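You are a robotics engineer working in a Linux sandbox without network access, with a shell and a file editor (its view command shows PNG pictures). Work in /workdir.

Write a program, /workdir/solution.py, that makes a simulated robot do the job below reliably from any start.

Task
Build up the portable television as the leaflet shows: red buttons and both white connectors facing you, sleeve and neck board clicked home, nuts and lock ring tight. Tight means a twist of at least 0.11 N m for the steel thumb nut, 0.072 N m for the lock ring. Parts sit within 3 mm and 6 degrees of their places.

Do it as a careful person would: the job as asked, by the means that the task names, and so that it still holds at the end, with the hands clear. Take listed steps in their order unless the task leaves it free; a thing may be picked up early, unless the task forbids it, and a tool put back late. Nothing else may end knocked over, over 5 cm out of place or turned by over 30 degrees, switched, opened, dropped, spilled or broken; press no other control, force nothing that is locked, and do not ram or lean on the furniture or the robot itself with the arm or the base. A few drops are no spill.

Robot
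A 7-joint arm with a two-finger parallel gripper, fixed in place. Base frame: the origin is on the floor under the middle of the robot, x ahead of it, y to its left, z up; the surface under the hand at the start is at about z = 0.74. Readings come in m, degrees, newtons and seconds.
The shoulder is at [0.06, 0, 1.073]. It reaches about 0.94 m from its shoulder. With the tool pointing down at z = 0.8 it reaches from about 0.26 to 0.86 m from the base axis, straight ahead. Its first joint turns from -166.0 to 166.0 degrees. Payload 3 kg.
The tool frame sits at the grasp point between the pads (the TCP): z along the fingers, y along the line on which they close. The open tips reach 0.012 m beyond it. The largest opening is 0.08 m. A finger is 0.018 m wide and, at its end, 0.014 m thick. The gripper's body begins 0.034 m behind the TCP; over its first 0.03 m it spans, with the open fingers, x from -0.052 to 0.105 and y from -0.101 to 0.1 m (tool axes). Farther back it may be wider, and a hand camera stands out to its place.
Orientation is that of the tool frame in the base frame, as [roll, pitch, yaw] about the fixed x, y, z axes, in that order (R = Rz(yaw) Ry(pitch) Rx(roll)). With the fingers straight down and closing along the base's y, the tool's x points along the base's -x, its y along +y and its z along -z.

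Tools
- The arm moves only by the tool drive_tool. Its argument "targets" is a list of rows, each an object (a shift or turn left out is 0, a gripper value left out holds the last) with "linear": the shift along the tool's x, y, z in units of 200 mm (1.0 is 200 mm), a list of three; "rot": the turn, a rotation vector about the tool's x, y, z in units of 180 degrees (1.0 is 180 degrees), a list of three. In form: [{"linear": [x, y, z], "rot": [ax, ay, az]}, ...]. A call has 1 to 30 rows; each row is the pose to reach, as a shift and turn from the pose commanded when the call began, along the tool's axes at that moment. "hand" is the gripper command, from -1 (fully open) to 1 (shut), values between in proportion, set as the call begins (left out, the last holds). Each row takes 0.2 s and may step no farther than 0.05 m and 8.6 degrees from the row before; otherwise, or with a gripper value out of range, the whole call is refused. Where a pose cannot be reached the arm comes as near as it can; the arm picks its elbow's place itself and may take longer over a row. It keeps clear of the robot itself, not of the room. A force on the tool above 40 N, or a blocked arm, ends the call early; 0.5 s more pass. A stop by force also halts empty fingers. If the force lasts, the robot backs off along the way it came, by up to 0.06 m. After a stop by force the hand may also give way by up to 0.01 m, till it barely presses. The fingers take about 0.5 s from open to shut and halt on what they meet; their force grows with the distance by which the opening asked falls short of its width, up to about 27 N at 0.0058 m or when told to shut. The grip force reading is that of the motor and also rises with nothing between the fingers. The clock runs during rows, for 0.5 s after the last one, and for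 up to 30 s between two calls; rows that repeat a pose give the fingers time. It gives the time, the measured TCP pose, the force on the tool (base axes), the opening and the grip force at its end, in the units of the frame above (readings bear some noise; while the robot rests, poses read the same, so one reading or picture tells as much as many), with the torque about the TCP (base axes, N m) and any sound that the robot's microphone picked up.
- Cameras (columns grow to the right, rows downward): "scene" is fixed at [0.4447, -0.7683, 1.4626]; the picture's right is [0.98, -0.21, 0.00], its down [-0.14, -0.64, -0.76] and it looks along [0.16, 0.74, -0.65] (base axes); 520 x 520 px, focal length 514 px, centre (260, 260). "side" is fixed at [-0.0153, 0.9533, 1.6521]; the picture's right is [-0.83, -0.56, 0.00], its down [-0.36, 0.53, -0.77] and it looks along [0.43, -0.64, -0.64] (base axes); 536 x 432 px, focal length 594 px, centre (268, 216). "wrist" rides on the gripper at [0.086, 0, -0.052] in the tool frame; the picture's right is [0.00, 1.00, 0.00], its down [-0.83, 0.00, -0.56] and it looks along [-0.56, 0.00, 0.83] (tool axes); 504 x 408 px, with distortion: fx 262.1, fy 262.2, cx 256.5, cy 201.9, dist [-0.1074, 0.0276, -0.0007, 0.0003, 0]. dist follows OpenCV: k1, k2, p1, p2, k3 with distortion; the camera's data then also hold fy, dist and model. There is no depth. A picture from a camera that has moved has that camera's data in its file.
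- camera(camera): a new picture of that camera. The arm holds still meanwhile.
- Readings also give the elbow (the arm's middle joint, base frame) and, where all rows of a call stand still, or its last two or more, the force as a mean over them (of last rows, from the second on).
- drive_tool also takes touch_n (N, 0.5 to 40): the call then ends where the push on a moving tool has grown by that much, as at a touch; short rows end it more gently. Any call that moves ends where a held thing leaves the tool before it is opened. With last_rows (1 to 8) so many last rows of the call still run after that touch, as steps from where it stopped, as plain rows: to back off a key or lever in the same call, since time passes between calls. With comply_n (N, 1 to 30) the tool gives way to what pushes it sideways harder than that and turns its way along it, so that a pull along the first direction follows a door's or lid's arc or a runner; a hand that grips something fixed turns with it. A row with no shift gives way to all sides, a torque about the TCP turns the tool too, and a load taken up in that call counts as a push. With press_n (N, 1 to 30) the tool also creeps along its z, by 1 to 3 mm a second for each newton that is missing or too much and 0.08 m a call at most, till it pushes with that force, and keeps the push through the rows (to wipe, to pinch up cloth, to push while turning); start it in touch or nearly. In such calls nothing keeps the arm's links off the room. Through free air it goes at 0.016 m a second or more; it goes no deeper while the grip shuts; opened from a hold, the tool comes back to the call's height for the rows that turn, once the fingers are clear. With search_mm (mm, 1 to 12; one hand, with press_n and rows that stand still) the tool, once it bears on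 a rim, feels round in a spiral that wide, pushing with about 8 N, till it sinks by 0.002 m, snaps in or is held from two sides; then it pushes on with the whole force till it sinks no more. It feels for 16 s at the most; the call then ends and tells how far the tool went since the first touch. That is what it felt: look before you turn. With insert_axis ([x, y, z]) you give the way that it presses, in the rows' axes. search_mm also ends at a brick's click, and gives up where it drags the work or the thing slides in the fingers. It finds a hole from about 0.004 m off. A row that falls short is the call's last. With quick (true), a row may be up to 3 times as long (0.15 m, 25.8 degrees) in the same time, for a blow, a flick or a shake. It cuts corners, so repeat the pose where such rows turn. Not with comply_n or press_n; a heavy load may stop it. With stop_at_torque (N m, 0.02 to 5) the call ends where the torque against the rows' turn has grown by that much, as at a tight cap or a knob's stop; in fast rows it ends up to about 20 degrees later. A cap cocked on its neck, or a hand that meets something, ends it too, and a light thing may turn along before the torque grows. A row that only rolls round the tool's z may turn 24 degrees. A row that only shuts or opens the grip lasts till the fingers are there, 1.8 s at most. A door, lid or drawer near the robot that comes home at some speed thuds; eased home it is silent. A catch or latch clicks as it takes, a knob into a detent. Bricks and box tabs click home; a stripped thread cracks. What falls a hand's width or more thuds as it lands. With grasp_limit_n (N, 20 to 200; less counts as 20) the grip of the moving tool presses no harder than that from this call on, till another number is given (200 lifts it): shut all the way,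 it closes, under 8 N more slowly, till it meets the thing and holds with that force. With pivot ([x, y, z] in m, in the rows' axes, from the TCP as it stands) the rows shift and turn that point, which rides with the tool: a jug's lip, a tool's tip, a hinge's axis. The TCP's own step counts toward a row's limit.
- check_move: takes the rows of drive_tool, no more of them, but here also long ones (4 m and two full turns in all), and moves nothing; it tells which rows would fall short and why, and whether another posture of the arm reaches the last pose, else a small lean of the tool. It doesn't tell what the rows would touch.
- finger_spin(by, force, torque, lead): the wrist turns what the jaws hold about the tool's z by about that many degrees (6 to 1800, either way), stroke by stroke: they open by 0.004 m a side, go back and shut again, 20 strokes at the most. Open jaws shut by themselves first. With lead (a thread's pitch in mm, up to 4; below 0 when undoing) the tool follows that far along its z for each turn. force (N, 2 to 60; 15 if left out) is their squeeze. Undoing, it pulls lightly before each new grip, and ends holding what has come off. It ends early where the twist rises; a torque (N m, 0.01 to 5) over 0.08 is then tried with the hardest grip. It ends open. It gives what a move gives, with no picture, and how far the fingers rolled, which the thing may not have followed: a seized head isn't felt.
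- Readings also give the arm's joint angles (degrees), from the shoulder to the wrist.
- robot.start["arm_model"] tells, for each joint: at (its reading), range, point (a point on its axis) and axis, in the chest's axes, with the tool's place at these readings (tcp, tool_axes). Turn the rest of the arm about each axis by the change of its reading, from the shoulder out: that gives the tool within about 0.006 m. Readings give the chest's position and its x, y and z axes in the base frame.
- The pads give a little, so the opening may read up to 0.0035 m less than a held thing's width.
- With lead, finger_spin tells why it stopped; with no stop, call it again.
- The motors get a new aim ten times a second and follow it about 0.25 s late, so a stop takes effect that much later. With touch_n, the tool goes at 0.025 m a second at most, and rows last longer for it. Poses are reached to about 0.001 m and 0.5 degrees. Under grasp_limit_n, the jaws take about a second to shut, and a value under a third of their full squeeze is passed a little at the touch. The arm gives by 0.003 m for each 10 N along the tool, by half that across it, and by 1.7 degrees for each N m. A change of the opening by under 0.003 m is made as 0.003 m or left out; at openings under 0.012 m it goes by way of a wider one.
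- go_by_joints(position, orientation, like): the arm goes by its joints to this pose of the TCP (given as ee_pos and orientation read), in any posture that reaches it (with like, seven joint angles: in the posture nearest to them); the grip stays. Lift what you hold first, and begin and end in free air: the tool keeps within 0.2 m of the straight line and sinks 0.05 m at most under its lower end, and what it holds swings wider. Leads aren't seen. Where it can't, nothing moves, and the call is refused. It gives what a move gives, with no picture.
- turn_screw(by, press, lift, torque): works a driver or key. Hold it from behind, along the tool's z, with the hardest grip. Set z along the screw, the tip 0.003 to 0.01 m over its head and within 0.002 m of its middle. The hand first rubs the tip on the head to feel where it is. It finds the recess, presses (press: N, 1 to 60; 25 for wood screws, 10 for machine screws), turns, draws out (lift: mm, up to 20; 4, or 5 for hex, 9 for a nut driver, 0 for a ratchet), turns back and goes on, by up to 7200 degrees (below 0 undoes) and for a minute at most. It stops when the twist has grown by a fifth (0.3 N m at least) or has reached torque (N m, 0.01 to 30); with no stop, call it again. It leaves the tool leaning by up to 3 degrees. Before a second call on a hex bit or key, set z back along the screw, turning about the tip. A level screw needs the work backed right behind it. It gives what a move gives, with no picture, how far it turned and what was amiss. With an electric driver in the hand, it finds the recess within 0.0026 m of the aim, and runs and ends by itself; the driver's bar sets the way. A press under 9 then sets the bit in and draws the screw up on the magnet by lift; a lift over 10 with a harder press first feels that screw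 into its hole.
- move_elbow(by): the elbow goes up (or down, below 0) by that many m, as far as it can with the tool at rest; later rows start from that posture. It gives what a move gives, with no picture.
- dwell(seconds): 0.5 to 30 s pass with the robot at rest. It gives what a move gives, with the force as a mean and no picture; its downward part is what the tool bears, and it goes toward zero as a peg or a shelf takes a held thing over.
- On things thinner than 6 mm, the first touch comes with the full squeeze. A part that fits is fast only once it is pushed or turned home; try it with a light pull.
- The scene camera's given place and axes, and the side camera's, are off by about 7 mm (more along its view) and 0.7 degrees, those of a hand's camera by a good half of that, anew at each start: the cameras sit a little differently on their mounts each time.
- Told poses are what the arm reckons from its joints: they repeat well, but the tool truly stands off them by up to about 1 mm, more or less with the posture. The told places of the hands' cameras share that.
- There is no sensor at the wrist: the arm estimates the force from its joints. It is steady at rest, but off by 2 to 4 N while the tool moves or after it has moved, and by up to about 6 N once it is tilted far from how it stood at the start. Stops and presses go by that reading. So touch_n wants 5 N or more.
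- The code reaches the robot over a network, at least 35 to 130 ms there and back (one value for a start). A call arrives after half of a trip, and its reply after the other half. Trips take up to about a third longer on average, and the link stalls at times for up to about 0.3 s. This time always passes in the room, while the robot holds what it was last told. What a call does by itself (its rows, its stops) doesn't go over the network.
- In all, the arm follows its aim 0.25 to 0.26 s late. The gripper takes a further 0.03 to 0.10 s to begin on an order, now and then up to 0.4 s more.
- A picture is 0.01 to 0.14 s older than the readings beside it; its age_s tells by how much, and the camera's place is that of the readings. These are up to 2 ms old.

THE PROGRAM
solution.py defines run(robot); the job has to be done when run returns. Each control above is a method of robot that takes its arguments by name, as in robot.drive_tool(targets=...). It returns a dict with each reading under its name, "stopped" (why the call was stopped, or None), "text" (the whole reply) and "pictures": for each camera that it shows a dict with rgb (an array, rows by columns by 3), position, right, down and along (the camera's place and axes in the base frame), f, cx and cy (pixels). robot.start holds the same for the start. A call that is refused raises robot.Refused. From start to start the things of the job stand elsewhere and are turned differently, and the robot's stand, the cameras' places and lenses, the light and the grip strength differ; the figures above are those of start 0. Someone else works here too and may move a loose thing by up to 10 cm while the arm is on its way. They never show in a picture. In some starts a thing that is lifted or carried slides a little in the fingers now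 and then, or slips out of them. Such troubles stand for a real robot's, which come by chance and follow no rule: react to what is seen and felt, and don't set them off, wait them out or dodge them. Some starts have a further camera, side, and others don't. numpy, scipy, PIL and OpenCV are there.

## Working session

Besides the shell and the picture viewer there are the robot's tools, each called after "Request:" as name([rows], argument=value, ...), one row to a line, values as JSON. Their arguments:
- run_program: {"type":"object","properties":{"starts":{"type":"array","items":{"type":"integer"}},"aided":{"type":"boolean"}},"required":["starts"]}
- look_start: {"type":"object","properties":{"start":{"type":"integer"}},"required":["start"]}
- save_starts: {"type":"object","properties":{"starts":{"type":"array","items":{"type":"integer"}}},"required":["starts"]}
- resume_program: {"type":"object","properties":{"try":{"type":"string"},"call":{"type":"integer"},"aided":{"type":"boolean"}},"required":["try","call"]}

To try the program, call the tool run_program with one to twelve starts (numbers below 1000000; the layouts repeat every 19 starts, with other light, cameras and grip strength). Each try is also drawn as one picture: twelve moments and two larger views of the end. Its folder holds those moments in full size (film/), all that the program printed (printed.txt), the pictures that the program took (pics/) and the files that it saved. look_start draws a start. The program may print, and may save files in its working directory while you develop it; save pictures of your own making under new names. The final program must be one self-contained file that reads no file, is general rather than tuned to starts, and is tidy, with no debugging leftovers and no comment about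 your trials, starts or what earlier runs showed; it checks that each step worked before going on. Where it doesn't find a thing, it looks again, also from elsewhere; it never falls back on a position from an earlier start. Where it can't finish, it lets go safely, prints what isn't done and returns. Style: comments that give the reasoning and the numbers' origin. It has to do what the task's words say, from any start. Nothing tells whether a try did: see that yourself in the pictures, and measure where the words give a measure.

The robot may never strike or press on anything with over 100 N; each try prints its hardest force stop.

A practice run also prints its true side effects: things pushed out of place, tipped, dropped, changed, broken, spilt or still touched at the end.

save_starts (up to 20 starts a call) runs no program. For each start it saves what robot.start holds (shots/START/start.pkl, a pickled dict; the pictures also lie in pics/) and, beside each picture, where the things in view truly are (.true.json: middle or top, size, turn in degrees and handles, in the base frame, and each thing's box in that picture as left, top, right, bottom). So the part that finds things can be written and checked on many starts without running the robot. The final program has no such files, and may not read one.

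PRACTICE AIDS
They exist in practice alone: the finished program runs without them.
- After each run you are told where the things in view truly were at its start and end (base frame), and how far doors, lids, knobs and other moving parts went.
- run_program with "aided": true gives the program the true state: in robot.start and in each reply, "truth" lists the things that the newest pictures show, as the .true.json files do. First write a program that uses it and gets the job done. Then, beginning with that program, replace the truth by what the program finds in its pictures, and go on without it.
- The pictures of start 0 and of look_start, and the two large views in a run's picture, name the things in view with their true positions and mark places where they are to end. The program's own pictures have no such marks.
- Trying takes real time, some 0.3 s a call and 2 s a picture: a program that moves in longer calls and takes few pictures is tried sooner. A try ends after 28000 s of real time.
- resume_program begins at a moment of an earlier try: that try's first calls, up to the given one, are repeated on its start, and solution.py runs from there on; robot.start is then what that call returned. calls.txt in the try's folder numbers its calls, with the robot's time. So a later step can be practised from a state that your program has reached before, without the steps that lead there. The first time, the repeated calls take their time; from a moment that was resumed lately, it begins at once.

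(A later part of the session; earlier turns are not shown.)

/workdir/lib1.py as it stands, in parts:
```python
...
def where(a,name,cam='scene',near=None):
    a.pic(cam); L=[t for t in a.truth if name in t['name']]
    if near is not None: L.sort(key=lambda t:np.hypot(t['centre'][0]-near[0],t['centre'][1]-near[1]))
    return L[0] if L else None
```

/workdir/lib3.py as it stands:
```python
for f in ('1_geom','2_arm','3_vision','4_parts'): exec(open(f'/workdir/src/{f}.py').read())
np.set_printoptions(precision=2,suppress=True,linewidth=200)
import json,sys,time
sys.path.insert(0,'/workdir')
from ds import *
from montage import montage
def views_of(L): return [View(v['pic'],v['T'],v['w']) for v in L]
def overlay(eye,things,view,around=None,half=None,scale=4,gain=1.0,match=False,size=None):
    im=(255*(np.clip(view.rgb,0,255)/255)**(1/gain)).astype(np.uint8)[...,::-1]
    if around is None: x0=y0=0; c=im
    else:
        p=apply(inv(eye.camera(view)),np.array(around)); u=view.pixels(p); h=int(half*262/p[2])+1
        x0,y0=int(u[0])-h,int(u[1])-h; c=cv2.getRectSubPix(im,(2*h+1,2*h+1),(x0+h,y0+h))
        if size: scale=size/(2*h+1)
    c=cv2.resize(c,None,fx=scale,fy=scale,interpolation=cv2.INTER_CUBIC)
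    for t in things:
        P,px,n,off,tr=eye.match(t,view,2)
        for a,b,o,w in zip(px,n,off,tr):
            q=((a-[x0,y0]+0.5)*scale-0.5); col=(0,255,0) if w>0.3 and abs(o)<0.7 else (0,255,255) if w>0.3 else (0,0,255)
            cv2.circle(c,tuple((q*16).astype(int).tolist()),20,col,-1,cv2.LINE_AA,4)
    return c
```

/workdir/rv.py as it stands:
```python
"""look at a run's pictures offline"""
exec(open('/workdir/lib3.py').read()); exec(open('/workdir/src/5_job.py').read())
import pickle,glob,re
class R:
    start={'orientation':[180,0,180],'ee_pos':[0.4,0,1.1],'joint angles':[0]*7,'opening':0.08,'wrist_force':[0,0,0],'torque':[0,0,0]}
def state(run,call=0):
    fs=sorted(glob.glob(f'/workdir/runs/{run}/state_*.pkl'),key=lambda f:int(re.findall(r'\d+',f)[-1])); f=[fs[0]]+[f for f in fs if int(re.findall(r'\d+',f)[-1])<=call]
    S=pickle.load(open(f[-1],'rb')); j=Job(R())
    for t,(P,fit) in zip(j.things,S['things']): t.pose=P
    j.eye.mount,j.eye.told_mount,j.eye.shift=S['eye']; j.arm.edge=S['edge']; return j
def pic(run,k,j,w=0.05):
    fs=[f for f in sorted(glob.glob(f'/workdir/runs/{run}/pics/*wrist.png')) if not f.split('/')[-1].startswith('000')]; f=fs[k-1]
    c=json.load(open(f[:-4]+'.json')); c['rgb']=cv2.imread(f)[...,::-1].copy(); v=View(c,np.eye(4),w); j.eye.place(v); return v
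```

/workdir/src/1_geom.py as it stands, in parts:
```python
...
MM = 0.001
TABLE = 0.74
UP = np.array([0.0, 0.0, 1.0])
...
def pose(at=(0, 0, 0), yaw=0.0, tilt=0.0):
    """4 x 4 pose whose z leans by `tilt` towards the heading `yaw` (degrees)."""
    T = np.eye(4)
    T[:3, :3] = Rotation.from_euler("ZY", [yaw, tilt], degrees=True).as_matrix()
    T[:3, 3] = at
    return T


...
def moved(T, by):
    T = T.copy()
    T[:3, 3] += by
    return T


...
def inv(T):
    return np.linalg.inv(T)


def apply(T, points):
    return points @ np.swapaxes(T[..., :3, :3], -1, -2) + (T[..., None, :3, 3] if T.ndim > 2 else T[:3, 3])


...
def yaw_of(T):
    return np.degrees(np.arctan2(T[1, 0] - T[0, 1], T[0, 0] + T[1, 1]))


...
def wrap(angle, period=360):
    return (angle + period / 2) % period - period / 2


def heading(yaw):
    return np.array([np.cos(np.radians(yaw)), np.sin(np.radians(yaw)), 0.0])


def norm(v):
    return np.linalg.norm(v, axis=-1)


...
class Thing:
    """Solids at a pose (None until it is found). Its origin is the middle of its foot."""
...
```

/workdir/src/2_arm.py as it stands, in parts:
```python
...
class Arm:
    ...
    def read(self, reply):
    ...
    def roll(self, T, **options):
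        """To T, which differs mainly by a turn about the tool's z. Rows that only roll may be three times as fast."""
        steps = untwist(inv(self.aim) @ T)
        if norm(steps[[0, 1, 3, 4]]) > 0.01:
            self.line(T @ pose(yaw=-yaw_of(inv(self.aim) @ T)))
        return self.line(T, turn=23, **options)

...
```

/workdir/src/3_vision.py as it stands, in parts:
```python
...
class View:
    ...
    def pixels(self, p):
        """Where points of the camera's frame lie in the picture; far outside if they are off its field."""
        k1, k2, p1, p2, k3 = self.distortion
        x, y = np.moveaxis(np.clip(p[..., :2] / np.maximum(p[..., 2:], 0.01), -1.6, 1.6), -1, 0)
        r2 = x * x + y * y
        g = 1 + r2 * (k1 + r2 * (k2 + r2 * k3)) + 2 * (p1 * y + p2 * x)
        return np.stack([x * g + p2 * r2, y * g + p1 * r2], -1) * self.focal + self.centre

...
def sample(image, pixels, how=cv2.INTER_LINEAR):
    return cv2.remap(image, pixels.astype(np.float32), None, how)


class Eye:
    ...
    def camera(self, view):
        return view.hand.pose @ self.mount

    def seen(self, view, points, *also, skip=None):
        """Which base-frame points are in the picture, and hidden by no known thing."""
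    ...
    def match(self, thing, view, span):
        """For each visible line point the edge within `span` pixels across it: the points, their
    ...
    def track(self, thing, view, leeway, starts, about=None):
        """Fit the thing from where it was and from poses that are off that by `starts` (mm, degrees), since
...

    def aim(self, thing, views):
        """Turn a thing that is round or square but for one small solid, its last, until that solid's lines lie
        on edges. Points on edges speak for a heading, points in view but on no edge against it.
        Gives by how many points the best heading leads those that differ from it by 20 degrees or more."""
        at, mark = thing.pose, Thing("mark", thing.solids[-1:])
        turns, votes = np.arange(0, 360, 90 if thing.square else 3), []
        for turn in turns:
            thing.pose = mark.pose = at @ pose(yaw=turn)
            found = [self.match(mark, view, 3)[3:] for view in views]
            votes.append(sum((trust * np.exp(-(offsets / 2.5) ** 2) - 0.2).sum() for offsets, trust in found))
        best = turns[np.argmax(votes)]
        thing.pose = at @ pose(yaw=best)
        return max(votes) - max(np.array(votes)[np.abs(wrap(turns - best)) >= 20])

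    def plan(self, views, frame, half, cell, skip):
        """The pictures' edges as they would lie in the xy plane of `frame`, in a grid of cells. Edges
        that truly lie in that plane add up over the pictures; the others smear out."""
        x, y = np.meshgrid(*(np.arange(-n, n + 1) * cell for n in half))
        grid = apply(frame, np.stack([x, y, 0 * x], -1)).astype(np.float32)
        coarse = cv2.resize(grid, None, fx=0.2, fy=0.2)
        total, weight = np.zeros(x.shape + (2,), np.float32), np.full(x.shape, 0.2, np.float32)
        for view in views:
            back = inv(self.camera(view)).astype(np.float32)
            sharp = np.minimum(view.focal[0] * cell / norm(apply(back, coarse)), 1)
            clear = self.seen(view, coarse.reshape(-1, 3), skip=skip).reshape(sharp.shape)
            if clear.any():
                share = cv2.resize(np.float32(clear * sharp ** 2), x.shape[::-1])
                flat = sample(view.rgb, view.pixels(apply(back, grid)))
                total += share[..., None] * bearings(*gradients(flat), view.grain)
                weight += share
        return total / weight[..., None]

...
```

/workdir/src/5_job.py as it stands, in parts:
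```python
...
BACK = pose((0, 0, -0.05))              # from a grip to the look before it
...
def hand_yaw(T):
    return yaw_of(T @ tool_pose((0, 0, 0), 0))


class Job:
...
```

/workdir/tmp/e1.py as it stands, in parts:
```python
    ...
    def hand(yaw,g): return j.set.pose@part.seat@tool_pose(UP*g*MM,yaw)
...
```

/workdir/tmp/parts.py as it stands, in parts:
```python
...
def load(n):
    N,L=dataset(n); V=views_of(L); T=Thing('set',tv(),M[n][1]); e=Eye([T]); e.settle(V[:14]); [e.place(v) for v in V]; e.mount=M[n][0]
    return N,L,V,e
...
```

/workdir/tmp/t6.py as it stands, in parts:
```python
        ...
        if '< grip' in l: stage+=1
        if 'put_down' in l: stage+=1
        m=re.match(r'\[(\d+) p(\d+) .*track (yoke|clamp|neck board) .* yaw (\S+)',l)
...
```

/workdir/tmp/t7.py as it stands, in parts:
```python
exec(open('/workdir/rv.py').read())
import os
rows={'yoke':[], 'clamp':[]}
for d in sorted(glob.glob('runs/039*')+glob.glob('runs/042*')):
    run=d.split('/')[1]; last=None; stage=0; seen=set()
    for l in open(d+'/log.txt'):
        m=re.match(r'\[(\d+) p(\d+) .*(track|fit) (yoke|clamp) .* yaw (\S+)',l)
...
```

View /workdir/tmp/yoke.png

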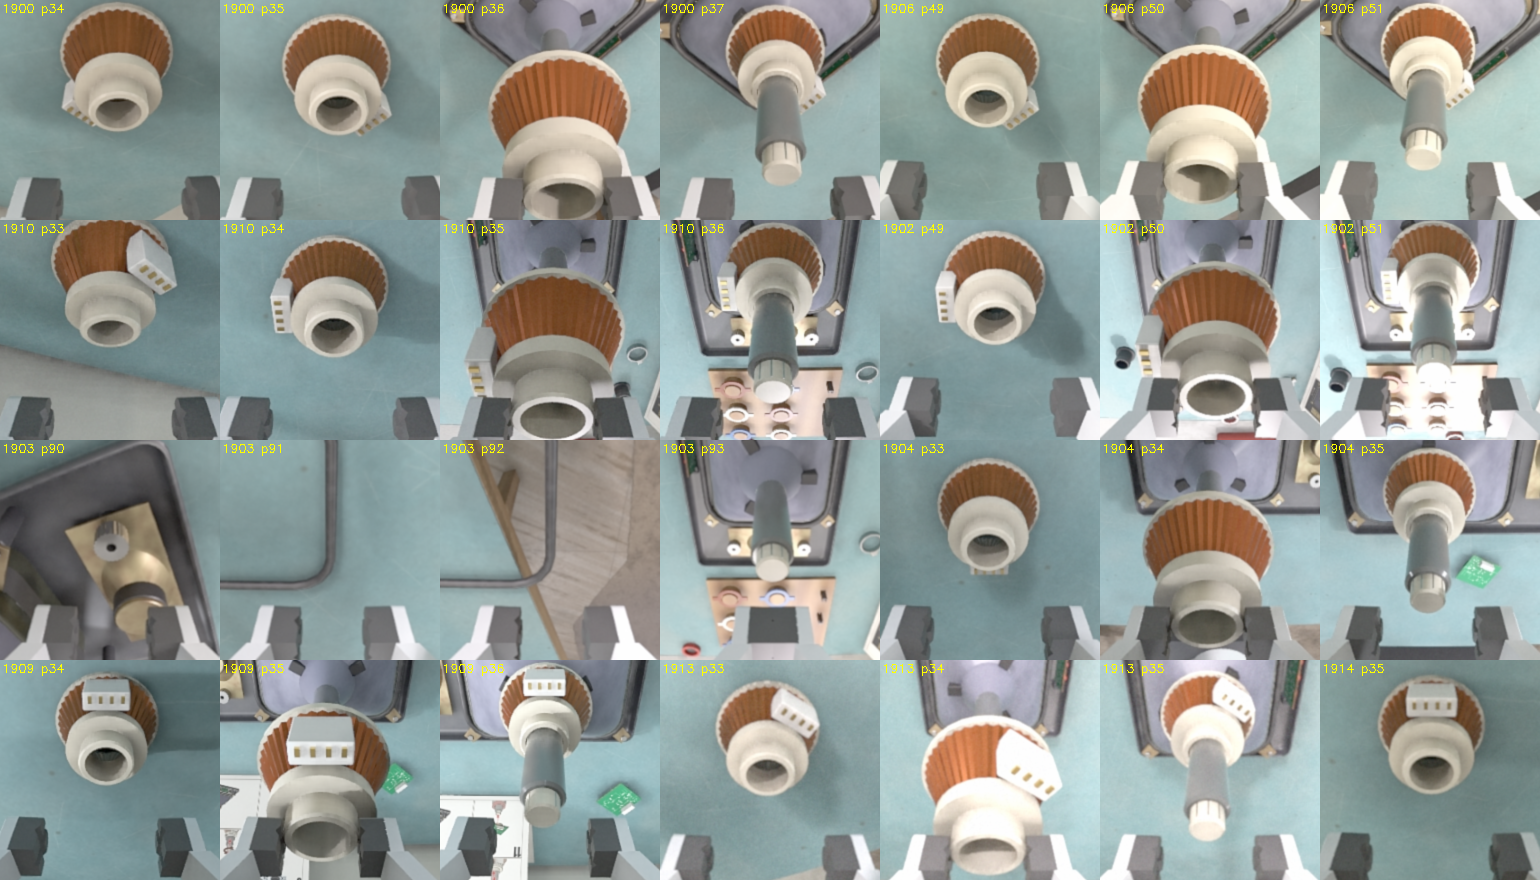

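View /workdir/tmp/clamp.png

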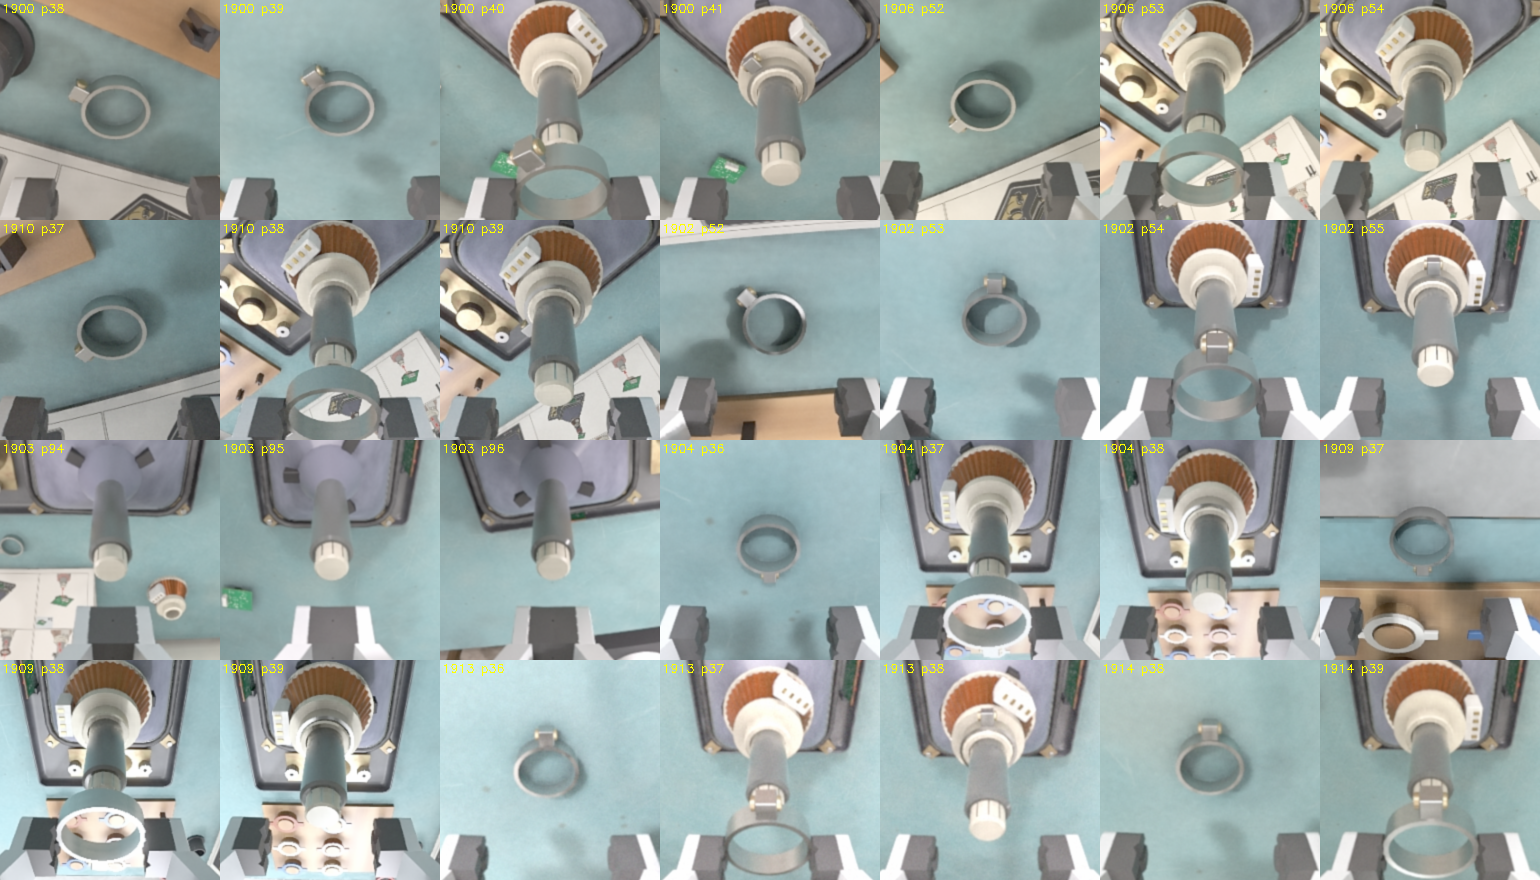

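```bash
cd /workdir && python3 - <<'E'
s=open('rv.py').read()
s=s.replace("sorted(glob.glob(f'/workdir/runs/{run}/pics/*wrist.png'))","sorted(glob.glob(f'/workdir/runs/{run}/pics/*wrist.png'),key=lambda f:int(f.split('/')[-1].split('_')[0]))")
open('rv.py','w').write(s)
E
cat > tmp/t8.py <<'E'
exec(open('/workdir/rv.py').read())
# collect close views of yoke/clamp/neck board with the true pose (position by fit, heading from the log)
data=[]
for d in sorted(glob.glob('runs/039*')+glob.glob('runs/042*')):
    run=d.split('/')[1]; stage=0; L=open(d+'/log.txt').read().split('\n'); prev=None
    for i,l in enumerate(L):
        if '> mount' in l: stage=0; c0=int(l[1:].split()[0]); turn=0
        if '< grip' in l: stage+=1
        if 'put_down' in l: stage+=1
        m=re.match(r'\[(\d+) p(\d+) .*track (yoke|clamp|neck board) \S+ \[(.*?)\].* yaw (\S+)',l)
        if not m or stage%2: continue
        turn+=float(m[4].split()[5])
        if ' p%s '%m[2] in L[i+1] and 'track' in L[i+1]: continue
        j=state(run,c0); part=next(p for p in j.parts if p.name==m[3])
        v=pic(run,int(m[2]),j,part.width+0.016); j.things[:]=[part]
        starts=[part.pose@pose(yaw=turn+float(m[5]))]
        if stage:
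            G=v.hand.pose@inv(BACK); starts=[pose((*G[:2,3],TABLE),hand_yaw(G)-t) for t in part.turns]
        fits=[]
        for P in starts:
            part.pose=P; fits.append((j.eye.track(part,v,(3,3,0,0,0,4),[(0,0,0,0,0,-12),(0,0,0,0,0,12)]),part.pose))
        s,P=max(fits,key=lambda f:f[0])
        data.append((run[-4:]+'*'*(stage>0),m[3],v,P,j.eye.mount,s))
pickle.dump(data,open('tmp/marks.pkl','wb'))
ims=[]
for name,kind,v,P,mount,s in data:
    if kind!='clamp': continue
    x,y=np.meshgrid(np.linspace(-32,32,192),np.linspace(-32,32,192))
    g=apply(inv(v.hand.pose@mount)@P,np.stack([x,y,0*x+9],-1)*MM)
    im=np.clip(sample(v.rgb,v.pixels(g),cv2.INTER_CUBIC),0,255).astype(np.uint8)
    ims.append(cv2.putText(im,name+' %.2f'%s,(2,185),0,0.4,(255,255,0)))
ims+=[ims[0]*0]*(-len(ims)%7)
cv2.imwrite('tmp/clamp.png',np.vstack([np.hstack(ims[i:i+7]) for i in range(0,len(ims),7)])[...,::-1])
E
python3 tmp/t8.py
```

```text
(no output)
```

View /workdir/tmp/clamp.png

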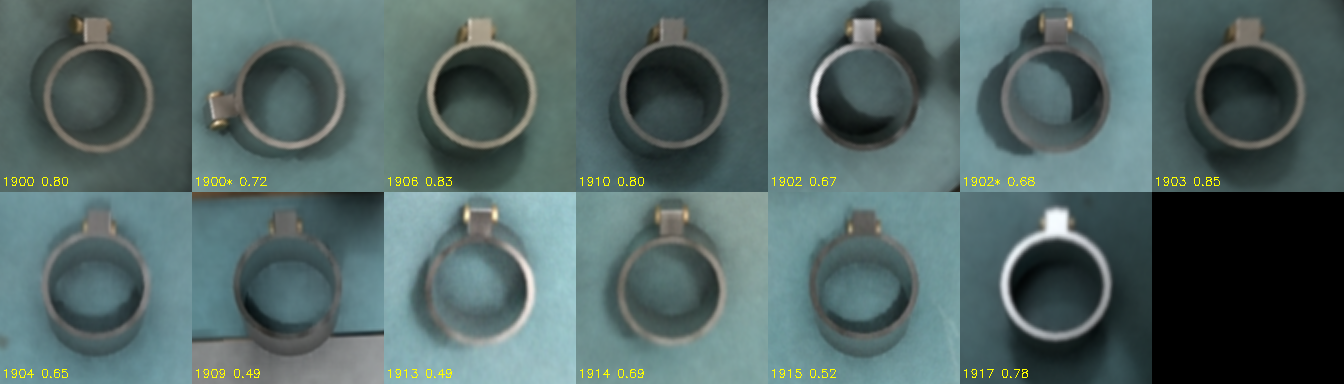

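```bash
cd /workdir && cat > tmp/t9.py <<'E'
exec(open('/workdir/rv.py').read())
data=pickle.load(open('tmp/marks.pkl','rb'))
j=Job(R()); e=j.eye
def votes(part,v,span,sig,base):
    at,mark=part.pose,Thing('m',part.solids[-1:]); out=[]
    for turn in range(0,360,3):
        part.pose=mark.pose=at@pose(yaw=turn)
        pts,_,_,off,tr=e.match(mark,v,span)
        out.append((tr*np.exp(-(off/sig)**2)-base).sum())
    part.pose=at; return np.array(out)
for name,kind,v,P,mount,s in data:
    if kind=='neck board': continue
    part=next(p for p in j.parts if p.name==kind); j.things[:]=[part]; e.mount=mount
    part.pose=P
    side=wrap(yaw_of(P)+(-90 if kind=='clamp' else 180)-hand_yaw(v.hand.pose)-180)
    res=[]
    for cfg in ((3,2.5,.2),(2,1.5,.15),(1.5,1.0,.1)):
        V=votes(part,v,*cfg); T=np.arange(0,360,3); b=T[V.argmax()]
        res.append('%4d top %4.1f lead %4.1f'%(wrap(b),V.max(),V.max()-V[np.abs(wrap(T-b))>=40].max()))
    print(kind[0],name.ljust(5),'at%4.0f'%side,' | '.join(res))
E
python3 tmp/t9.py | sort
```

```text
c 1900  at  58    0 top  7.8 lead  4.7 |    0 top  8.2 lead  4.8 |    0 top  8.5 lead  4.6
c 1900* at 135 -102 top  3.5 lead  1.0 | -102 top  3.1 lead  1.1 |  -99 top  2.9 lead  0.7
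c 1902  at  45   24 top  4.9 lead  2.6 |    0 top  4.8 lead  0.3 |   54 top  4.7 lead  0.1
c 1902* at  -0    0 top  5.2 lead  1.4 |    0 top  5.6 lead  1.4 |    0 top  6.1 lead  1.5
c 1903  at 135    0 top  6.1 lead  4.7 |    0 top  6.8 lead  4.6 |    0 top  7.5 lead  4.6
c 1904  at 179    0 top  1.5 lead  0.1 |    0 top  2.2 lead  1.4 |    0 top  3.0 lead  1.5
c 1906  at 135    0 top  5.2 lead  2.9 |    0 top  5.8 lead  3.3 |    0 top  6.3 lead  3.3
c 1909  at-178    0 top  1.7 lead  0.2 |    0 top  2.0 lead  0.2 |   90 top  2.4 lead  0.1
c 1910  at 136    0 top  5.6 lead  3.9 |    0 top  6.3 lead  4.1 |    0 top  6.7 lead  4.1
c 1913  at  -1    0 top  3.6 lead  2.0 |    0 top  2.9 lead  0.6 |   87 top  2.9 lead  0.7
c 1914  at   0    0 top  5.6 lead  4.7 |    0 top  5.0 lead  3.8 |    0 top  5.4 lead  3.9
c 1915  at-180   -3 top  2.2 lead  1.0 |   -3 top  2.4 lead  0.5 |    0 top  3.1 lead  0.4
c 1917  at 178    0 top  4.9 lead  1.3 |    0 top  4.8 lead  2.2 |    0 top  4.4 lead  1.5
y 1900  at 136 -147 top  7.1 lead  1.9 | -144 top  6.0 lead  1.6 |    0 top  4.9 lead  0.0
y 1900* at-136  168 top  6.6 lead  0.2 |  168 top  7.1 lead  0.5 |  168 top  7.8 lead  1.3
y 1902  at  89    0 top 17.1 lead 10.5 |    0 top 17.9 lead 11.4 |    0 top 17.4 lead 10.7
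y 1903  at  45    0 top 23.9 lead 14.8 |    0 top 24.6 lead 17.9 |    0 top 24.8 lead 19.7
y 1903* at 179 -108 top  5.5 lead  0.3 | -108 top  5.4 lead  0.0 |  153 top  6.0 lead  0.7
y 1904  at-179  147 top  5.5 lead  0.4 |  147 top  5.9 lead  0.5 |  147 top  6.2 lead  0.3
y 1906  at-135    0 top  9.4 lead  1.6 |    0 top  9.8 lead  2.4 |    0 top  9.7 lead  1.6
y 1909  at  -0    0 top 28.2 lead 19.8 |    0 top 30.2 lead 23.4 |    0 top 32.0 lead 26.8
y 1910  at -45    0 top 23.4 lead 13.6 |    0 top 24.2 lead 17.2 |    0 top 24.5 lead 19.7
y 1910* at  89    0 top 17.4 lead 12.0 |    0 top 17.5 lead 12.1 |    0 top 16.5 lead 11.2
y 1913  at -33    0 top 19.1 lead 13.7 |    0 top 19.5 lead 14.2 |    0 top 19.2 lead 13.0
y 1914  at   0    0 top 28.0 lead 23.6 |    0 top 29.5 lead 25.1 |    0 top 30.4 lead 25.9
y 1915  at -90    0 top 16.9 lead 11.9 |    0 top 16.8 lead 12.9 |    0 top 16.0 lead 11.9
y 1917  at  46    0 top 21.1 lead 12.7 |    0 top 21.2 lead 16.3 |    0 top 20.2 lead 16.2
y 1917* at 180 -111 top  6.1 lead  0.4 | -111 top  5.6 lead  0.5 | -111 top  5.3 lead  0.2
```

```bash
cd /workdir && cat > tmp/t9.py <<'E'
exec(open('/workdir/rv.py').read())
data=pickle.load(open('tmp/marks.pkl','rb'))
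j=Job(R()); e=j.eye
def grey(part,v):
    mark=part.solids[-1]; rim=mark.rims['t'][0][:,0]; c=rim.mean(0)
    top=np.r_[c+(rim-c)*0.35,c+(rim-c)*0.7]; top[:,2]+=0.3*MM
    T=np.arange(0,360,3); pts=apply(np.array([part.pose@pose(yaw=t) for t in T]),top)
    body=Thing('b',part.solids[:-1],part.pose)
    ok=e.seen(v,pts.reshape(-1,3),body,skip=part).reshape(pts.shape[:2])
    rgb=sample(v.rgb,v.pixels(apply(inv(e.camera(v)),pts)))
    sat=norm(rgb/(rgb.sum(-1,keepdims=True)+1)-1/3)
    s=np.where(ok,np.minimum(sat,0.15),0.15).mean(1)
    return T,s,ok.mean(1)
for name,kind,v,P,mount,s in data:
    part=next(p for p in j.parts if p.name==kind); j.things[:]=[part]; e.mount=mount
    part.pose=P
    side=wrap(yaw_of(P)+(-90 if kind=='clamp' else 180)-hand_yaw(v.hand.pose)-180)
    T,s,ok=grey(part,v); res=[]
    k={'c':8,'y':15,'n':30}[kind[0]]
    for V in (-s,np.minimum(np.roll(s,k),np.roll(s,-k))-s):
        b=T[V.argmax()]
        res.append('%4d top %6.3f lead %5.3f'%(wrap(b),V.max(),V.max()-V[np.abs(wrap(T-b))>=40].max()))
    print(kind[0],name.ljust(5),'at%4.0f'%side,' | '.join(res),'med %.3f'%np.median(s))
E
python3 tmp/t9.py | sort
```

```text
c 1900  at  58  -30 top -0.034 lead 0.006 |   15 top  0.011 lead 0.003 med 0.044
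c 1900* at 135 -102 top -0.037 lead 0.015 |  -99 top  0.020 lead 0.017 med 0.061
c 1902  at  45    0 top -0.004 lead 0.046 |    0 top  0.054 lead 0.049 med 0.056
c 1902* at  -0    0 top -0.006 lead 0.055 |    0 top  0.053 lead 0.048 med 0.068
c 1903  at 135    0 top -0.031 lead 0.024 |    3 top  0.028 lead 0.025 med 0.068
c 1904  at 179    3 top -0.007 lead 0.067 |    3 top  0.063 lead 0.060 med 0.080
c 1906  at 135   24 top -0.041 lead 0.001 |  -36 top  0.005 lead 0.001 med 0.054
c 1909  at-178  171 top -0.005 lead 0.003 |   -3 top  0.067 lead 0.066 med 0.082
c 1910  at 136    0 top -0.014 lead 0.044 |    0 top  0.045 lead 0.043 med 0.067
c 1913  at  -1    0 top -0.022 lead 0.030 |    0 top  0.034 lead 0.030 med 0.063
c 1914  at   0    0 top -0.030 lead 0.010 |    0 top  0.006 lead 0.004 med 0.061
c 1915  at-180    0 top -0.015 lead 0.056 |    0 top  0.055 lead 0.051 med 0.078
c 1917  at 178    0 top -0.009 lead 0.065 |    0 top  0.060 lead 0.060 med 0.085
n 1900  at  -0    0 top -0.028 lead 0.026 |    6 top  0.074 lead 0.034 med 0.069
n 1900* at  90   -9 top -0.024 lead 0.043 |    6 top  0.045 lead 0.024 med 0.117
n 1902  at 180   -3 top -0.009 lead 0.084 |   -9 top  0.137 lead 0.070 med 0.143
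n 1903  at  90    3 top -0.014 lead 0.003 |    3 top  0.053 lead 0.011 med 0.043
n 1903* at 180    0 top -0.011 lead 0.082 |   -6 top  0.135 lead 0.073 med 0.140
n 1904  at  90    0 top -0.005 lead 0.073 |  -15 top  0.082 lead 0.040 med 0.122
n 1906  at -92    9 top -0.035 lead 0.029 |   27 top  0.038 lead 0.019 med 0.117
n 1909  at 180    3 top -0.006 lead 0.091 |   -6 top  0.139 lead 0.085 med 0.143
n 1910  at  -0    0 top -0.006 lead 0.068 |    0 top  0.138 lead 0.068 med 0.126
n 1913  at  90   -6 top -0.026 lead 0.061 |    6 top  0.109 lead 0.085 med 0.134
n 1913* at  91    6 top -0.012 lead 0.045 |    6 top  0.056 lead 0.020 med 0.110
n 1914  at   0    3 top -0.026 lead 0.042 |    0 top  0.116 lead 0.041 med 0.122
n 1915  at -75    6 top -0.011 lead 0.078 |    9 top  0.080 lead 0.049 med 0.129
n 1915* at -90    0 top -0.003 lead 0.063 |    0 top  0.083 lead 0.041 med 0.110
n 1915* at-103    0 top -0.004 lead 0.047 |   27 top  0.085 lead 0.017 med 0.112
n 1917  at  90    0 top -0.006 lead 0.080 |   -9 top  0.085 lead 0.044 med 0.126
y 1900  at 136  -39 top -0.036 lead 0.019 |  -36 top  0.080 lead 0.029 med 0.119
y 1900* at-136   39 top -0.046 lead 0.007 |   36 top  0.059 lead 0.022 med 0.102
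y 1902  at  89    6 top -0.030 lead 0.042 |    6 top  0.054 lead 0.026 med 0.099
y 1903  at  45   -6 top -0.048 lead 0.016 | -141 top  0.036 lead 0.016 med 0.097
y 1903* at 179   84 top -0.054 lead 0.004 |   84 top  0.039 lead 0.008 med 0.091
y 1904  at-179  -87 top -0.065 lead 0.012 |  -84 top  0.032 lead 0.013 med 0.097
y 1906  at-135   36 top -0.039 lead 0.013 |   33 top  0.065 lead 0.024 med 0.101
y 1909  at  -0   -6 top -0.013 lead 0.070 |    6 top  0.121 lead 0.096 med 0.099
y 1910  at -45    3 top -0.034 lead 0.048 |   -6 top  0.053 lead 0.023 med 0.108
y 1910* at  89  -15 top -0.028 lead 0.038 |   -3 top  0.060 lead 0.035 med 0.109
y 1913  at -33   -6 top -0.031 lead 0.027 |    6 top  0.041 lead 0.002 med 0.079
y 1914  at   0   -6 top -0.033 lead 0.027 |   -6 top  0.102 lead 0.066 med 0.088
y 1915  at -90   18 top -0.024 lead 0.043 |    6 top  0.068 lead 0.037 med 0.110
y 1917  at  46   -3 top -0.021 lead 0.069 |    6 top  0.077 lead 0.051 med 0.114
y 1917* at 180  -84 top -0.079 lead 0.005 |  -81 top  0.022 lead 0.007 med 0.098
```

```bash
cd /workdir && grep -h "END clamp\|END yoke" runs/039*/log.txt runs/042*/log.txt | cut -d' ' -f4- | paste - - ; grep "clamp" runs/039_start1900/log.txt | cut -c1-150; grep -h "find clamp" runs/039*/log.txt runs/042*/log.txt | cut -c1-100
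```

```text
END yoke true [ 0.3 -0.8  0.4] yaw 0 tilt 0	END clamp true [ 0.5 -0.8  0. ] yaw -4 tilt 0
END yoke true [ 0.6 -0.2  0.4] yaw 0 tilt 0	END clamp true [1.6 0.8 0. ] yaw 1 tilt 0
END yoke true [0.3 1.1 0.4] yaw 0 tilt 0	END clamp true [1.3 1.1 0. ] yaw 0 tilt 0
END yoke true [0.6 0.4 0.4] yaw -0 tilt 0	END clamp true [ 0.6 -0.6  0. ] yaw -0 tilt 0
END yoke true [0.7 0.1 0.4] yaw 1 tilt 0	END clamp true [0.8 0.1 0. ] yaw 0 tilt 0
END yoke true [0.7 0.  0.4] yaw -1 tilt 0	END clamp true [0.6 0.  0. ] yaw 2 tilt 0
END yoke true [-0.7 -0.6  0.4] yaw -0 tilt 0	END clamp true [-0.5 -0.6  0. ] yaw -2 tilt 0
END yoke true [1.1 0.2 0.4] yaw 54 tilt 0	END clamp true [0.1 0.2 0. ] yaw 1 tilt 0
END yoke true [ 1.3 -1.   0.4] yaw 0 tilt 0	END clamp true [ 1.2 -1.   0. ] yaw 1 tilt 0
END yoke true [0.6 0.  0.4] yaw 1 tilt 0	END clamp true [1.6 0.  0. ] yaw 1 tilt 0
END yoke true [-0.5  0.4  0.4] yaw 0 tilt 0	END clamp true [-0.5  0.4  0. ] yaw -1 tilt 0
[43 p14 58s]   find clamp 14 0.44 [ 773.  -196.6  740.    -5.7] 
[391 p37 691s]  > mount clamp
[395 p38 698s]   track clamp 0.80 [ 1.3 -1.2  0.   0.   0.  -1.5] true [-0.5 -1.2  0. ] yaw 0 tilt 0
[400 p38 704s]  > put_down clamp
[410 p39 716s]   track clamp 0.67 [-1.3 -0.6  0.  -0.  -0.   2.9] true [-0.7 -0.9  0. ] yaw -12 tilt 0
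[419 p40 727s]   track clamp 0.48 [-0.3 -0.   0.  -0.  -0.   0.6] true [ 0.3 -1.3 -0.2] yaw -11 tilt 0
[425 p41 738s]   fit clamp 1 0.51 [ 0.2  0.5 -0.2 -0.1  1.  -0.8] true [0.5 0.2 0. ] yaw -4 tilt 0
[667 p71 1086s] END clamp true [ 0.5 -0.8  0. ] yaw -4 tilt 0
[43 p14 58s]   find clamp 14 0.44 [ 773.  -196.6  740.    -5.7] 
[43 p14 57s]   find clamp 14 0.40 [ 779.4 -425.8  740.   179.8] 
[118 p32 186s]   find clamp 14 0.39 [ 779.6 -425.9  740.  -179.7] 
[207 p51 336s]   find clamp 14 0.39 [ 779.3 -425.9  740.   180. ] 
[252 p65 424s]   find clamp 14 0.40 [ 779.4 -425.9  740.   179.8] 
[297 p79 511s]   find clamp 14 0.44 [ 779.5 -425.9  740.   179.2] 
[342 p93 598s]   find clamp 14 0.44 [ 779.4 -425.9  740.  -179.9] 
[43 p14 55s]   find clamp 14 0.46 [ 776.9 -281.6  740.    12. ] 
[112 p32 180s]   find clamp 14 0.45 [ 777.  -281.7  740.    11.8] 
[43 p14 56s]   find clamp 14 0.45 [ 774.3 -319.3  740.    23.3] 
[43 p14 57s]   find clamp 14 0.44 [ 783.1 -421.   740.   131.2] 
[115 p32 182s]   find clamp 14 0.45 [ 783.  -421.   740.   130.3] 
[43 p14 59s]   find clamp 14 0.40 [777.4 -36.4 740.   24.3] 
[112 p32 184s]   find clamp 14 0.39 [777.4 -35.6 740.   24.1] 
[420 p54 778s]   find clamp 14 0.40 [777.8 -35.8 740.   23.9] 
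[518 p68 1041s]   find clamp 14 0.42 [777.5 -36.1 740.   23.3] 
[616 p82 1325s]   find clamp 14 0.42 [777.7 -36.5 740.   23.5] 
[43 p14 54s]   find clamp 14 0.45 [ 366.9 -237.6  740.  -154.2] 
[43 p14 59s]   find clamp 14 0.37 [ 615.3 -548.7  740.   180. ] 
[43 p14 55s]   find clamp 14 0.41 [ 359.7 -246.3  740.   -13.5] 
[44 p14 55s]   find clamp 14 0.46 [ 368.3 -344.8  740.   -12.7] 
[43 p14 56s]   find clamp 14 0.47 [ 441.1 -427.1  740.  -152.4] 
[284 p37 506s]   find clamp 14 0.46 [ 440.9 -427.   740.  -153. ] 
[382 p51 874s]   find clamp 14 0.48 [ 441.  -427.1  740.  -152.3] 
[43 p14 55s]   find clamp 14 0.36 [844.   60.2 740.    1.7] 
```

```bash
cd /workdir && cat > tmp/t9.py <<'E'
exec(open('/workdir/rv.py').read())
data=pickle.load(open('tmp/marks.pkl','rb'))
j=Job(R()); e=j.eye
def grey(part,v,r,z,lum):
    mark=part.solids[-1]; rim=mark.rims['t'][0][:,0]; c=rim.mean(0)
    top=np.r_[c+(rim-c)*0.45,c+(rim-c)*0.85]; top[:,2]+=0.3*MM
    T=np.arange(0,360,2); pts=apply(np.array([part.pose@pose(yaw=t) for t in T]),top)
    body=Thing('b',part.solids[:-1],part.pose)
    ok=e.seen(v,pts.reshape(-1,3),body,skip=part).reshape(pts.shape[:2])
    def col(p):
        rgb=np.log(sample(v.rgb,v.pixels(apply(inv(e.camera(v)),p)))+8); return rgb-(1-lum)*rgb.mean(-1,keepdims=True)
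    ref=np.median(col(apply(part.pose,np.array([[r*heading(a)+UP*z for a in range(0,360,10)]])*MM))[0],0)
    d=norm(col(pts)-ref)
    return T,np.where(ok,1/(1+(d/0.1)**2),0).mean(1)
for name,kind,v,P,mount,s in data:
    if kind=='neck board': continue
    part=next(p for p in j.parts if p.name==kind); j.things[:]=[part]; e.mount=mount
    part.pose=P
    side=wrap(yaw_of(P)+(-90 if kind=='clamp' else 180)-hand_yaw(v.hand.pose)-180); res=[]
    for lum in (0,0.15,0.3):
        T,V=grey(part,v,*((17,10.2) if kind=='clamp' else (20,40.5)),lum)
        b=T[V.argmax()]
        res.append('%4d top %5.2f lead %5.2f'%(wrap(b),V.max(),V.max()-V[np.abs(wrap(T-b))>=40].max()))
    print(kind[0],name.ljust(5),'at%4.0f'%side,' | '.join(res))
E
python3 tmp/t9.py | sort
```

```text
c 1900  at  58    0 top  0.92 lead  0.64 |   -2 top  0.89 lead  0.63 |   -2 top  0.84 lead  0.66
c 1900* at 135 -100 top  0.84 lead  0.59 | -100 top  0.59 lead  0.35 |  -98 top  0.38 lead  0.17
c 1902  at  45    0 top  0.93 lead  0.53 |    6 top  0.33 lead  0.04 |   84 top  0.23 lead  0.01
c 1902* at  -0    0 top  0.89 lead  0.60 |    0 top  0.82 lead  0.54 |    0 top  0.68 lead  0.40
c 1903  at 135    0 top  0.90 lead  0.69 |    0 top  0.87 lead  0.67 |    0 top  0.84 lead  0.68
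c 1904  at 179    2 top  0.77 lead  0.54 |    2 top  0.77 lead  0.55 |    4 top  0.77 lead  0.56
c 1906  at 135    0 top  0.90 lead  0.62 |    0 top  0.87 lead  0.61 |    0 top  0.82 lead  0.63
c 1909  at-178  146 top  0.91 lead  0.00 | -164 top  0.80 lead  0.06 | -168 top  0.61 lead  0.09
c 1910  at 136    0 top  0.92 lead  0.66 |    0 top  0.88 lead  0.64 |   -2 top  0.86 lead  0.66
c 1913  at  -1    0 top  0.80 lead  0.51 |    0 top  0.60 lead  0.33 |    0 top  0.38 lead  0.13
c 1914  at   0    0 top  0.83 lead  0.47 |    0 top  0.74 lead  0.39 |    0 top  0.65 lead  0.36
c 1915  at-180    0 top  0.69 lead  0.47 |    0 top  0.67 lead  0.46 |    0 top  0.64 lead  0.44
c 1917  at 178    2 top  0.93 lead  0.63 |    0 top  0.70 lead  0.48 |    0 top  0.48 lead  0.32
y 1900  at 136  -20 top  0.37 lead  0.15 |  -10 top  0.32 lead  0.10 |  -32 top  0.27 lead  0.14
y 1900* at-136   22 top  0.39 lead  0.19 |   22 top  0.26 lead  0.11 |   22 top  0.15 lead  0.06
y 1902  at  89   -8 top  0.60 lead  0.35 |    2 top  0.59 lead  0.33 |    2 top  0.55 lead  0.35
y 1903  at  45    2 top  0.66 lead  0.43 |    2 top  0.55 lead  0.35 |    2 top  0.46 lead  0.29
y 1903* at 179   -2 top  0.29 lead  0.06 |    2 top  0.23 lead  0.07 |    0 top  0.20 lead  0.10
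y 1904  at-179   -2 top  0.33 lead  0.10 |    0 top  0.22 lead  0.08 |    0 top  0.13 lead  0.04
y 1906  at-135   12 top  0.44 lead  0.23 |   10 top  0.33 lead  0.16 |   12 top  0.21 lead  0.08
y 1909  at  -0   -2 top  0.57 lead  0.37 |   -2 top  0.55 lead  0.37 |   -2 top  0.51 lead  0.35
y 1910  at -45    0 top  0.56 lead  0.30 |    0 top  0.49 lead  0.28 |    0 top  0.44 lead  0.27
y 1910* at  89    0 top  0.63 lead  0.36 |    0 top  0.60 lead  0.37 |    2 top  0.54 lead  0.33
y 1913  at -33   -4 top  0.65 lead  0.41 |   -2 top  0.57 lead  0.39 |   -2 top  0.51 lead  0.38
y 1914  at   0   -4 top  0.57 lead  0.36 |    2 top  0.50 lead  0.33 |   -2 top  0.45 lead  0.33
y 1915  at -90    8 top  0.54 lead  0.34 |    8 top  0.48 lead  0.30 |    8 top  0.42 lead  0.26
y 1917  at  46    0 top  0.63 lead  0.37 |    2 top  0.58 lead  0.35 |    2 top  0.50 lead  0.31
y 1917* at 180   -4 top  0.31 lead  0.09 |    2 top  0.20 lead  0.01 | -116 top  0.13 lead  0.01
```

```bash
cd /workdir && python3 - <<'E'
s=open('src/3_vision.py').read()
a=s.index('    def aim(self, thing, views):'); b=s.index('    def plan(self')
s=s[:a]+'''    def aim(self, thing, view):
        """Turn a thing that is round but for its last solid, its mark. That has too few lines to be sought by
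        them; but its top has the hue of the thing's own top, and what lies on both sides of it has not."""
        body, mark = Thing("body", thing.solids[:-1], thing.pose), thing.solids[-1]
        rim, turns = mark.rims["t"][0][:, 0] + UP * 0.3 * MM, np.arange(0, 360, 2)
        top = np.concatenate([rim.mean(0) + (rim - rim.mean(0)) * share for share in (0.45, 0.85)])
        points = apply(np.array([thing.pose @ pose(yaw=turn) for turn in turns]), top)

        def hue(points):
            rgb = np.log(sample(view.rgb, view.pixels(apply(inv(self.camera(view)), points))) + 8)
            return rgb - rgb.mean(-1, keepdims=True)

        own = np.median(hue(apply(thing.pose, body.solids[-1].rims["t"][0][None, :, 0] * (0.93, 0.93, 1)))[0], 0)
        clear = self.seen(view, points.reshape(-1, 3), body, skip=thing).reshape(points.shape[:2])
        alike = (clear / (1 + (norm(hue(points) - own) / 0.1) ** 2)).mean(1)
        width = int(np.degrees(2 * mark.low[1] / norm(mark.frame[:2, 3])) / 2)
        thing.pose = thing.pose @ pose(yaw=turns[np.argmax(alike - np.maximum(np.roll(alike, width), np.roll(alike, -width)))])
        return alike - np.maximum(np.roll(alike, width), np.roll(alike, -width))

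'''+s[b:]
open('src/3_vision.py','w').write(s)
E
cat lib3.py
cat > tmp/t9.py <<'E'
exec(open('/workdir/rv.py').read())
data=pickle.load(open('tmp/marks.pkl','rb'))
j=Job(R()); e=j.eye; T=np.arange(0,360,2)
for name,kind,v,P,mount,s in data:
    part=next(p for p in j.parts if p.name==kind); j.things[:]=[part]; e.mount=mount
    part.pose=P; lee=(3,3,0,0,0,5)
    side=wrap(yaw_of(P)+(-90 if kind=='clamp' else 180)-hand_yaw(v.hand.pose)-180); res=[]
    if kind=='neck board':
        for t in (0,90,180,270):
            part.pose=P@pose(yaw=t); res.append('%.2f'%e.track(part,v,lee,[]))
    else:
        part.pose=moved(P@pose(yaw=101),(0.002,-0.002,0))
        e.track(part,v,lee,[(*4*heading(a),0,0,0) for a in range(0,360,60)])
        V=e.aim(part,v); b=T[V.argmax()]
        res.append('%4d top %5.2f lead %5.2f'%(yaw_of(inv(P)@part.pose),V.max(),V.max()-V[np.abs(wrap(T-b))>=40].max()))
        A=part.pose
        for st in ((),(-12,12),(-24,-12,12,24)):
            part.pose=A; s=e.track(part,v,lee,[(0,0,0,0,0,t) for t in st]); res.append('%4.0f %.2f'%(yaw_of(inv(P)@part.pose),s))
    print(kind[0],name.ljust(5),'at%4.0f'%side,' | '.join(res))
E
python3 tmp/t9.py | sort
```

```text
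for f in ('1_geom','2_arm','3_vision','4_parts'): exec(open(f'/workdir/src/{f}.py').read())
np.set_printoptions(precision=2,suppress=True,linewidth=200)
import json,sys,time
sys.path.insert(0,'/workdir')
from ds import *
from montage import montage
def views_of(L): return [View(v['pic'],v['T'],v['w']) for v in L]
def overlay(eye,things,view,around=None,half=None,scale=4,gain=1.0,match=False,size=None):
    im=(255*(np.clip(view.rgb,0,255)/255)**(1/gain)).astype(np.uint8)[...,::-1]
    if around is None: x0=y0=0; c=im
    else:
        p=apply(inv(eye.camera(view)),np.array(around)); u=view.pixels(p); h=int(half*262/p[2])+1
        x0,y0=int(u[0])-h,int(u[1])-h; c=cv2.getRectSubPix(im,(2*h+1,2*h+1),(x0+h,y0+h))
        if size: scale=size/(2*h+1)
    c=cv2.resize(c,None,fx=scale,fy=scale,interpolation=cv2.INTER_CUBIC)
    for t in things:
        P,px,n,off,tr=eye.match(t,view,2)
        for a,b,o,w in zip(px,n,off,tr):
            q=((a-[x0,y0]+0.5)*scale-0.5); col=(0,255,0) if w>0.3 and abs(o)<0.7 else (0,255,255) if w>0.3 else (0,0,255)
            cv2.circle(c,tuple((q*16).astype(int).tolist()),20,col,-1,cv2.LINE_AA,4)
    return c
c 1900  at  58   -1 top  0.57 lead  0.53 |   -0 0.80 |   -0 0.80 |   -0 0.80
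c 1900* at 135  -99 top  0.55 lead  0.52 | -100 0.72 | -100 0.72 | -100 0.72
c 1902  at  45    2 top  0.51 lead  0.47 |    1 0.67 |    1 0.67 |    1 0.67
c 1902* at  -0    1 top  0.51 lead  0.49 |    0 0.69 |    0 0.69 |    0 0.69
c 1903  at 135    0 top  0.56 lead  0.54 |   -0 0.84 |   -0 0.84 |   -0 0.84
c 1904  at 179    2 top  0.47 lead  0.46 |   -0 0.65 |   -0 0.65 |   -0 0.65
c 1906  at 135   -1 top  0.50 lead  0.48 |   -0 0.83 |   -0 0.83 |   -0 0.83
c 1909  at-178   -2 top  0.42 lead  0.41 |    0 0.48 |    0 0.48 |    0 0.48
c 1910  at 136   -1 top  0.57 lead  0.54 |   -0 0.81 |   -0 0.81 |   -0 0.81
c 1913  at  -1    0 top  0.41 lead  0.38 |   -0 0.49 |   -0 0.49 |   -0 0.49
c 1914  at   0    0 top  0.38 lead  0.34 |    0 0.69 |    0 0.69 |    0 0.69
c 1915  at-180    1 top  0.41 lead  0.39 |    0 0.52 |    0 0.52 |    0 0.52
c 1917  at 178    0 top  0.48 lead  0.48 |   -0 0.78 |   -0 0.78 |   -0 0.78
n 1900  at  -0 0.66 | 0.39 | 0.41 | 0.35
n 1900* at  90 0.70 | 0.47 | 0.40 | 0.46
n 1902  at 180 0.68 | 0.43 | 0.43 | 0.49
n 1903  at  90 0.67 | 0.33 | 0.34 | 0.35
n 1903* at 180 0.70 | 0.41 | 0.40 | 0.46
n 1904  at  90 0.71 | 0.45 | 0.47 | 0.43
n 1906  at -92 0.72 | 0.47 | 0.44 | 0.49
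n 1909  at 180 0.72 | 0.50 | 0.43 | 0.44
n 1910  at  -0 0.76 | 0.49 | 0.44 | 0.46
n 1913  at  90 0.54 | 0.35 | 0.38 | 0.32
n 1913* at  91 0.69 | 0.42 | 0.44 | 0.41
n 1914  at   0 0.69 | 0.40 | 0.40 | 0.37
n 1915  at -75 0.62 | 0.40 | 0.35 | 0.36
n 1915* at -90 0.74 | 0.45 | 0.46 | 0.38
n 1915* at-103 0.72 | 0.41 | 0.38 | 0.37
n 1917  at  90 0.57 | 0.41 | 0.40 | 0.40
y 1900  at 136  -31 top  0.26 lead  0.16 |  -31 0.59 |  -31 0.59 |   -0 0.60
y 1900* at-136   20 top  0.29 lead  0.17 |   21 0.63 |    4 0.63 |   -0 0.64
y 1902  at  89   -8 top  0.54 lead  0.41 |   -1 0.66 |   -1 0.66 |   -1 0.66
y 1903  at  45    1 top  0.65 lead  0.59 |    0 0.67 |    0 0.67 |    0 0.67
y 1903* at 179   -1 top  0.22 lead  0.07 |   -0 0.67 |   -0 0.67 |   -0 0.67
y 1904  at-179    0 top  0.25 lead  0.11 |   -0 0.66 |   -0 0.66 |   -0 0.66
y 1906  at-135   10 top  0.33 lead  0.19 |    4 0.65 |    4 0.65 |    4 0.65
y 1909  at  -0   -2 top  0.55 lead  0.47 |   -0 0.76 |   -0 0.76 |   -0 0.76
y 1910  at -45    0 top  0.51 lead  0.46 |   -0 0.68 |   -0 0.68 |   -0 0.68
y 1910* at  89   -7 top  0.57 lead  0.44 |   -0 0.66 |   -0 0.66 |   -0 0.66
y 1913  at -33   -1 top  0.53 lead  0.39 |   -0 0.65 |   -0 0.65 |   -0 0.65
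y 1914  at   0    1 top  0.53 lead  0.48 |    0 0.76 |    0 0.76 |    0 0.76
y 1915  at -90    8 top  0.50 lead  0.36 |    1 0.63 |    1 0.63 |    1 0.63
y 1917  at  46    0 top  0.56 lead  0.51 |   -0 0.65 |   -0 0.65 |   -0 0.65
y 1917* at 180    2 top  0.24 lead  0.10 |    0 0.65 |    0 0.65 |    0 0.65
```

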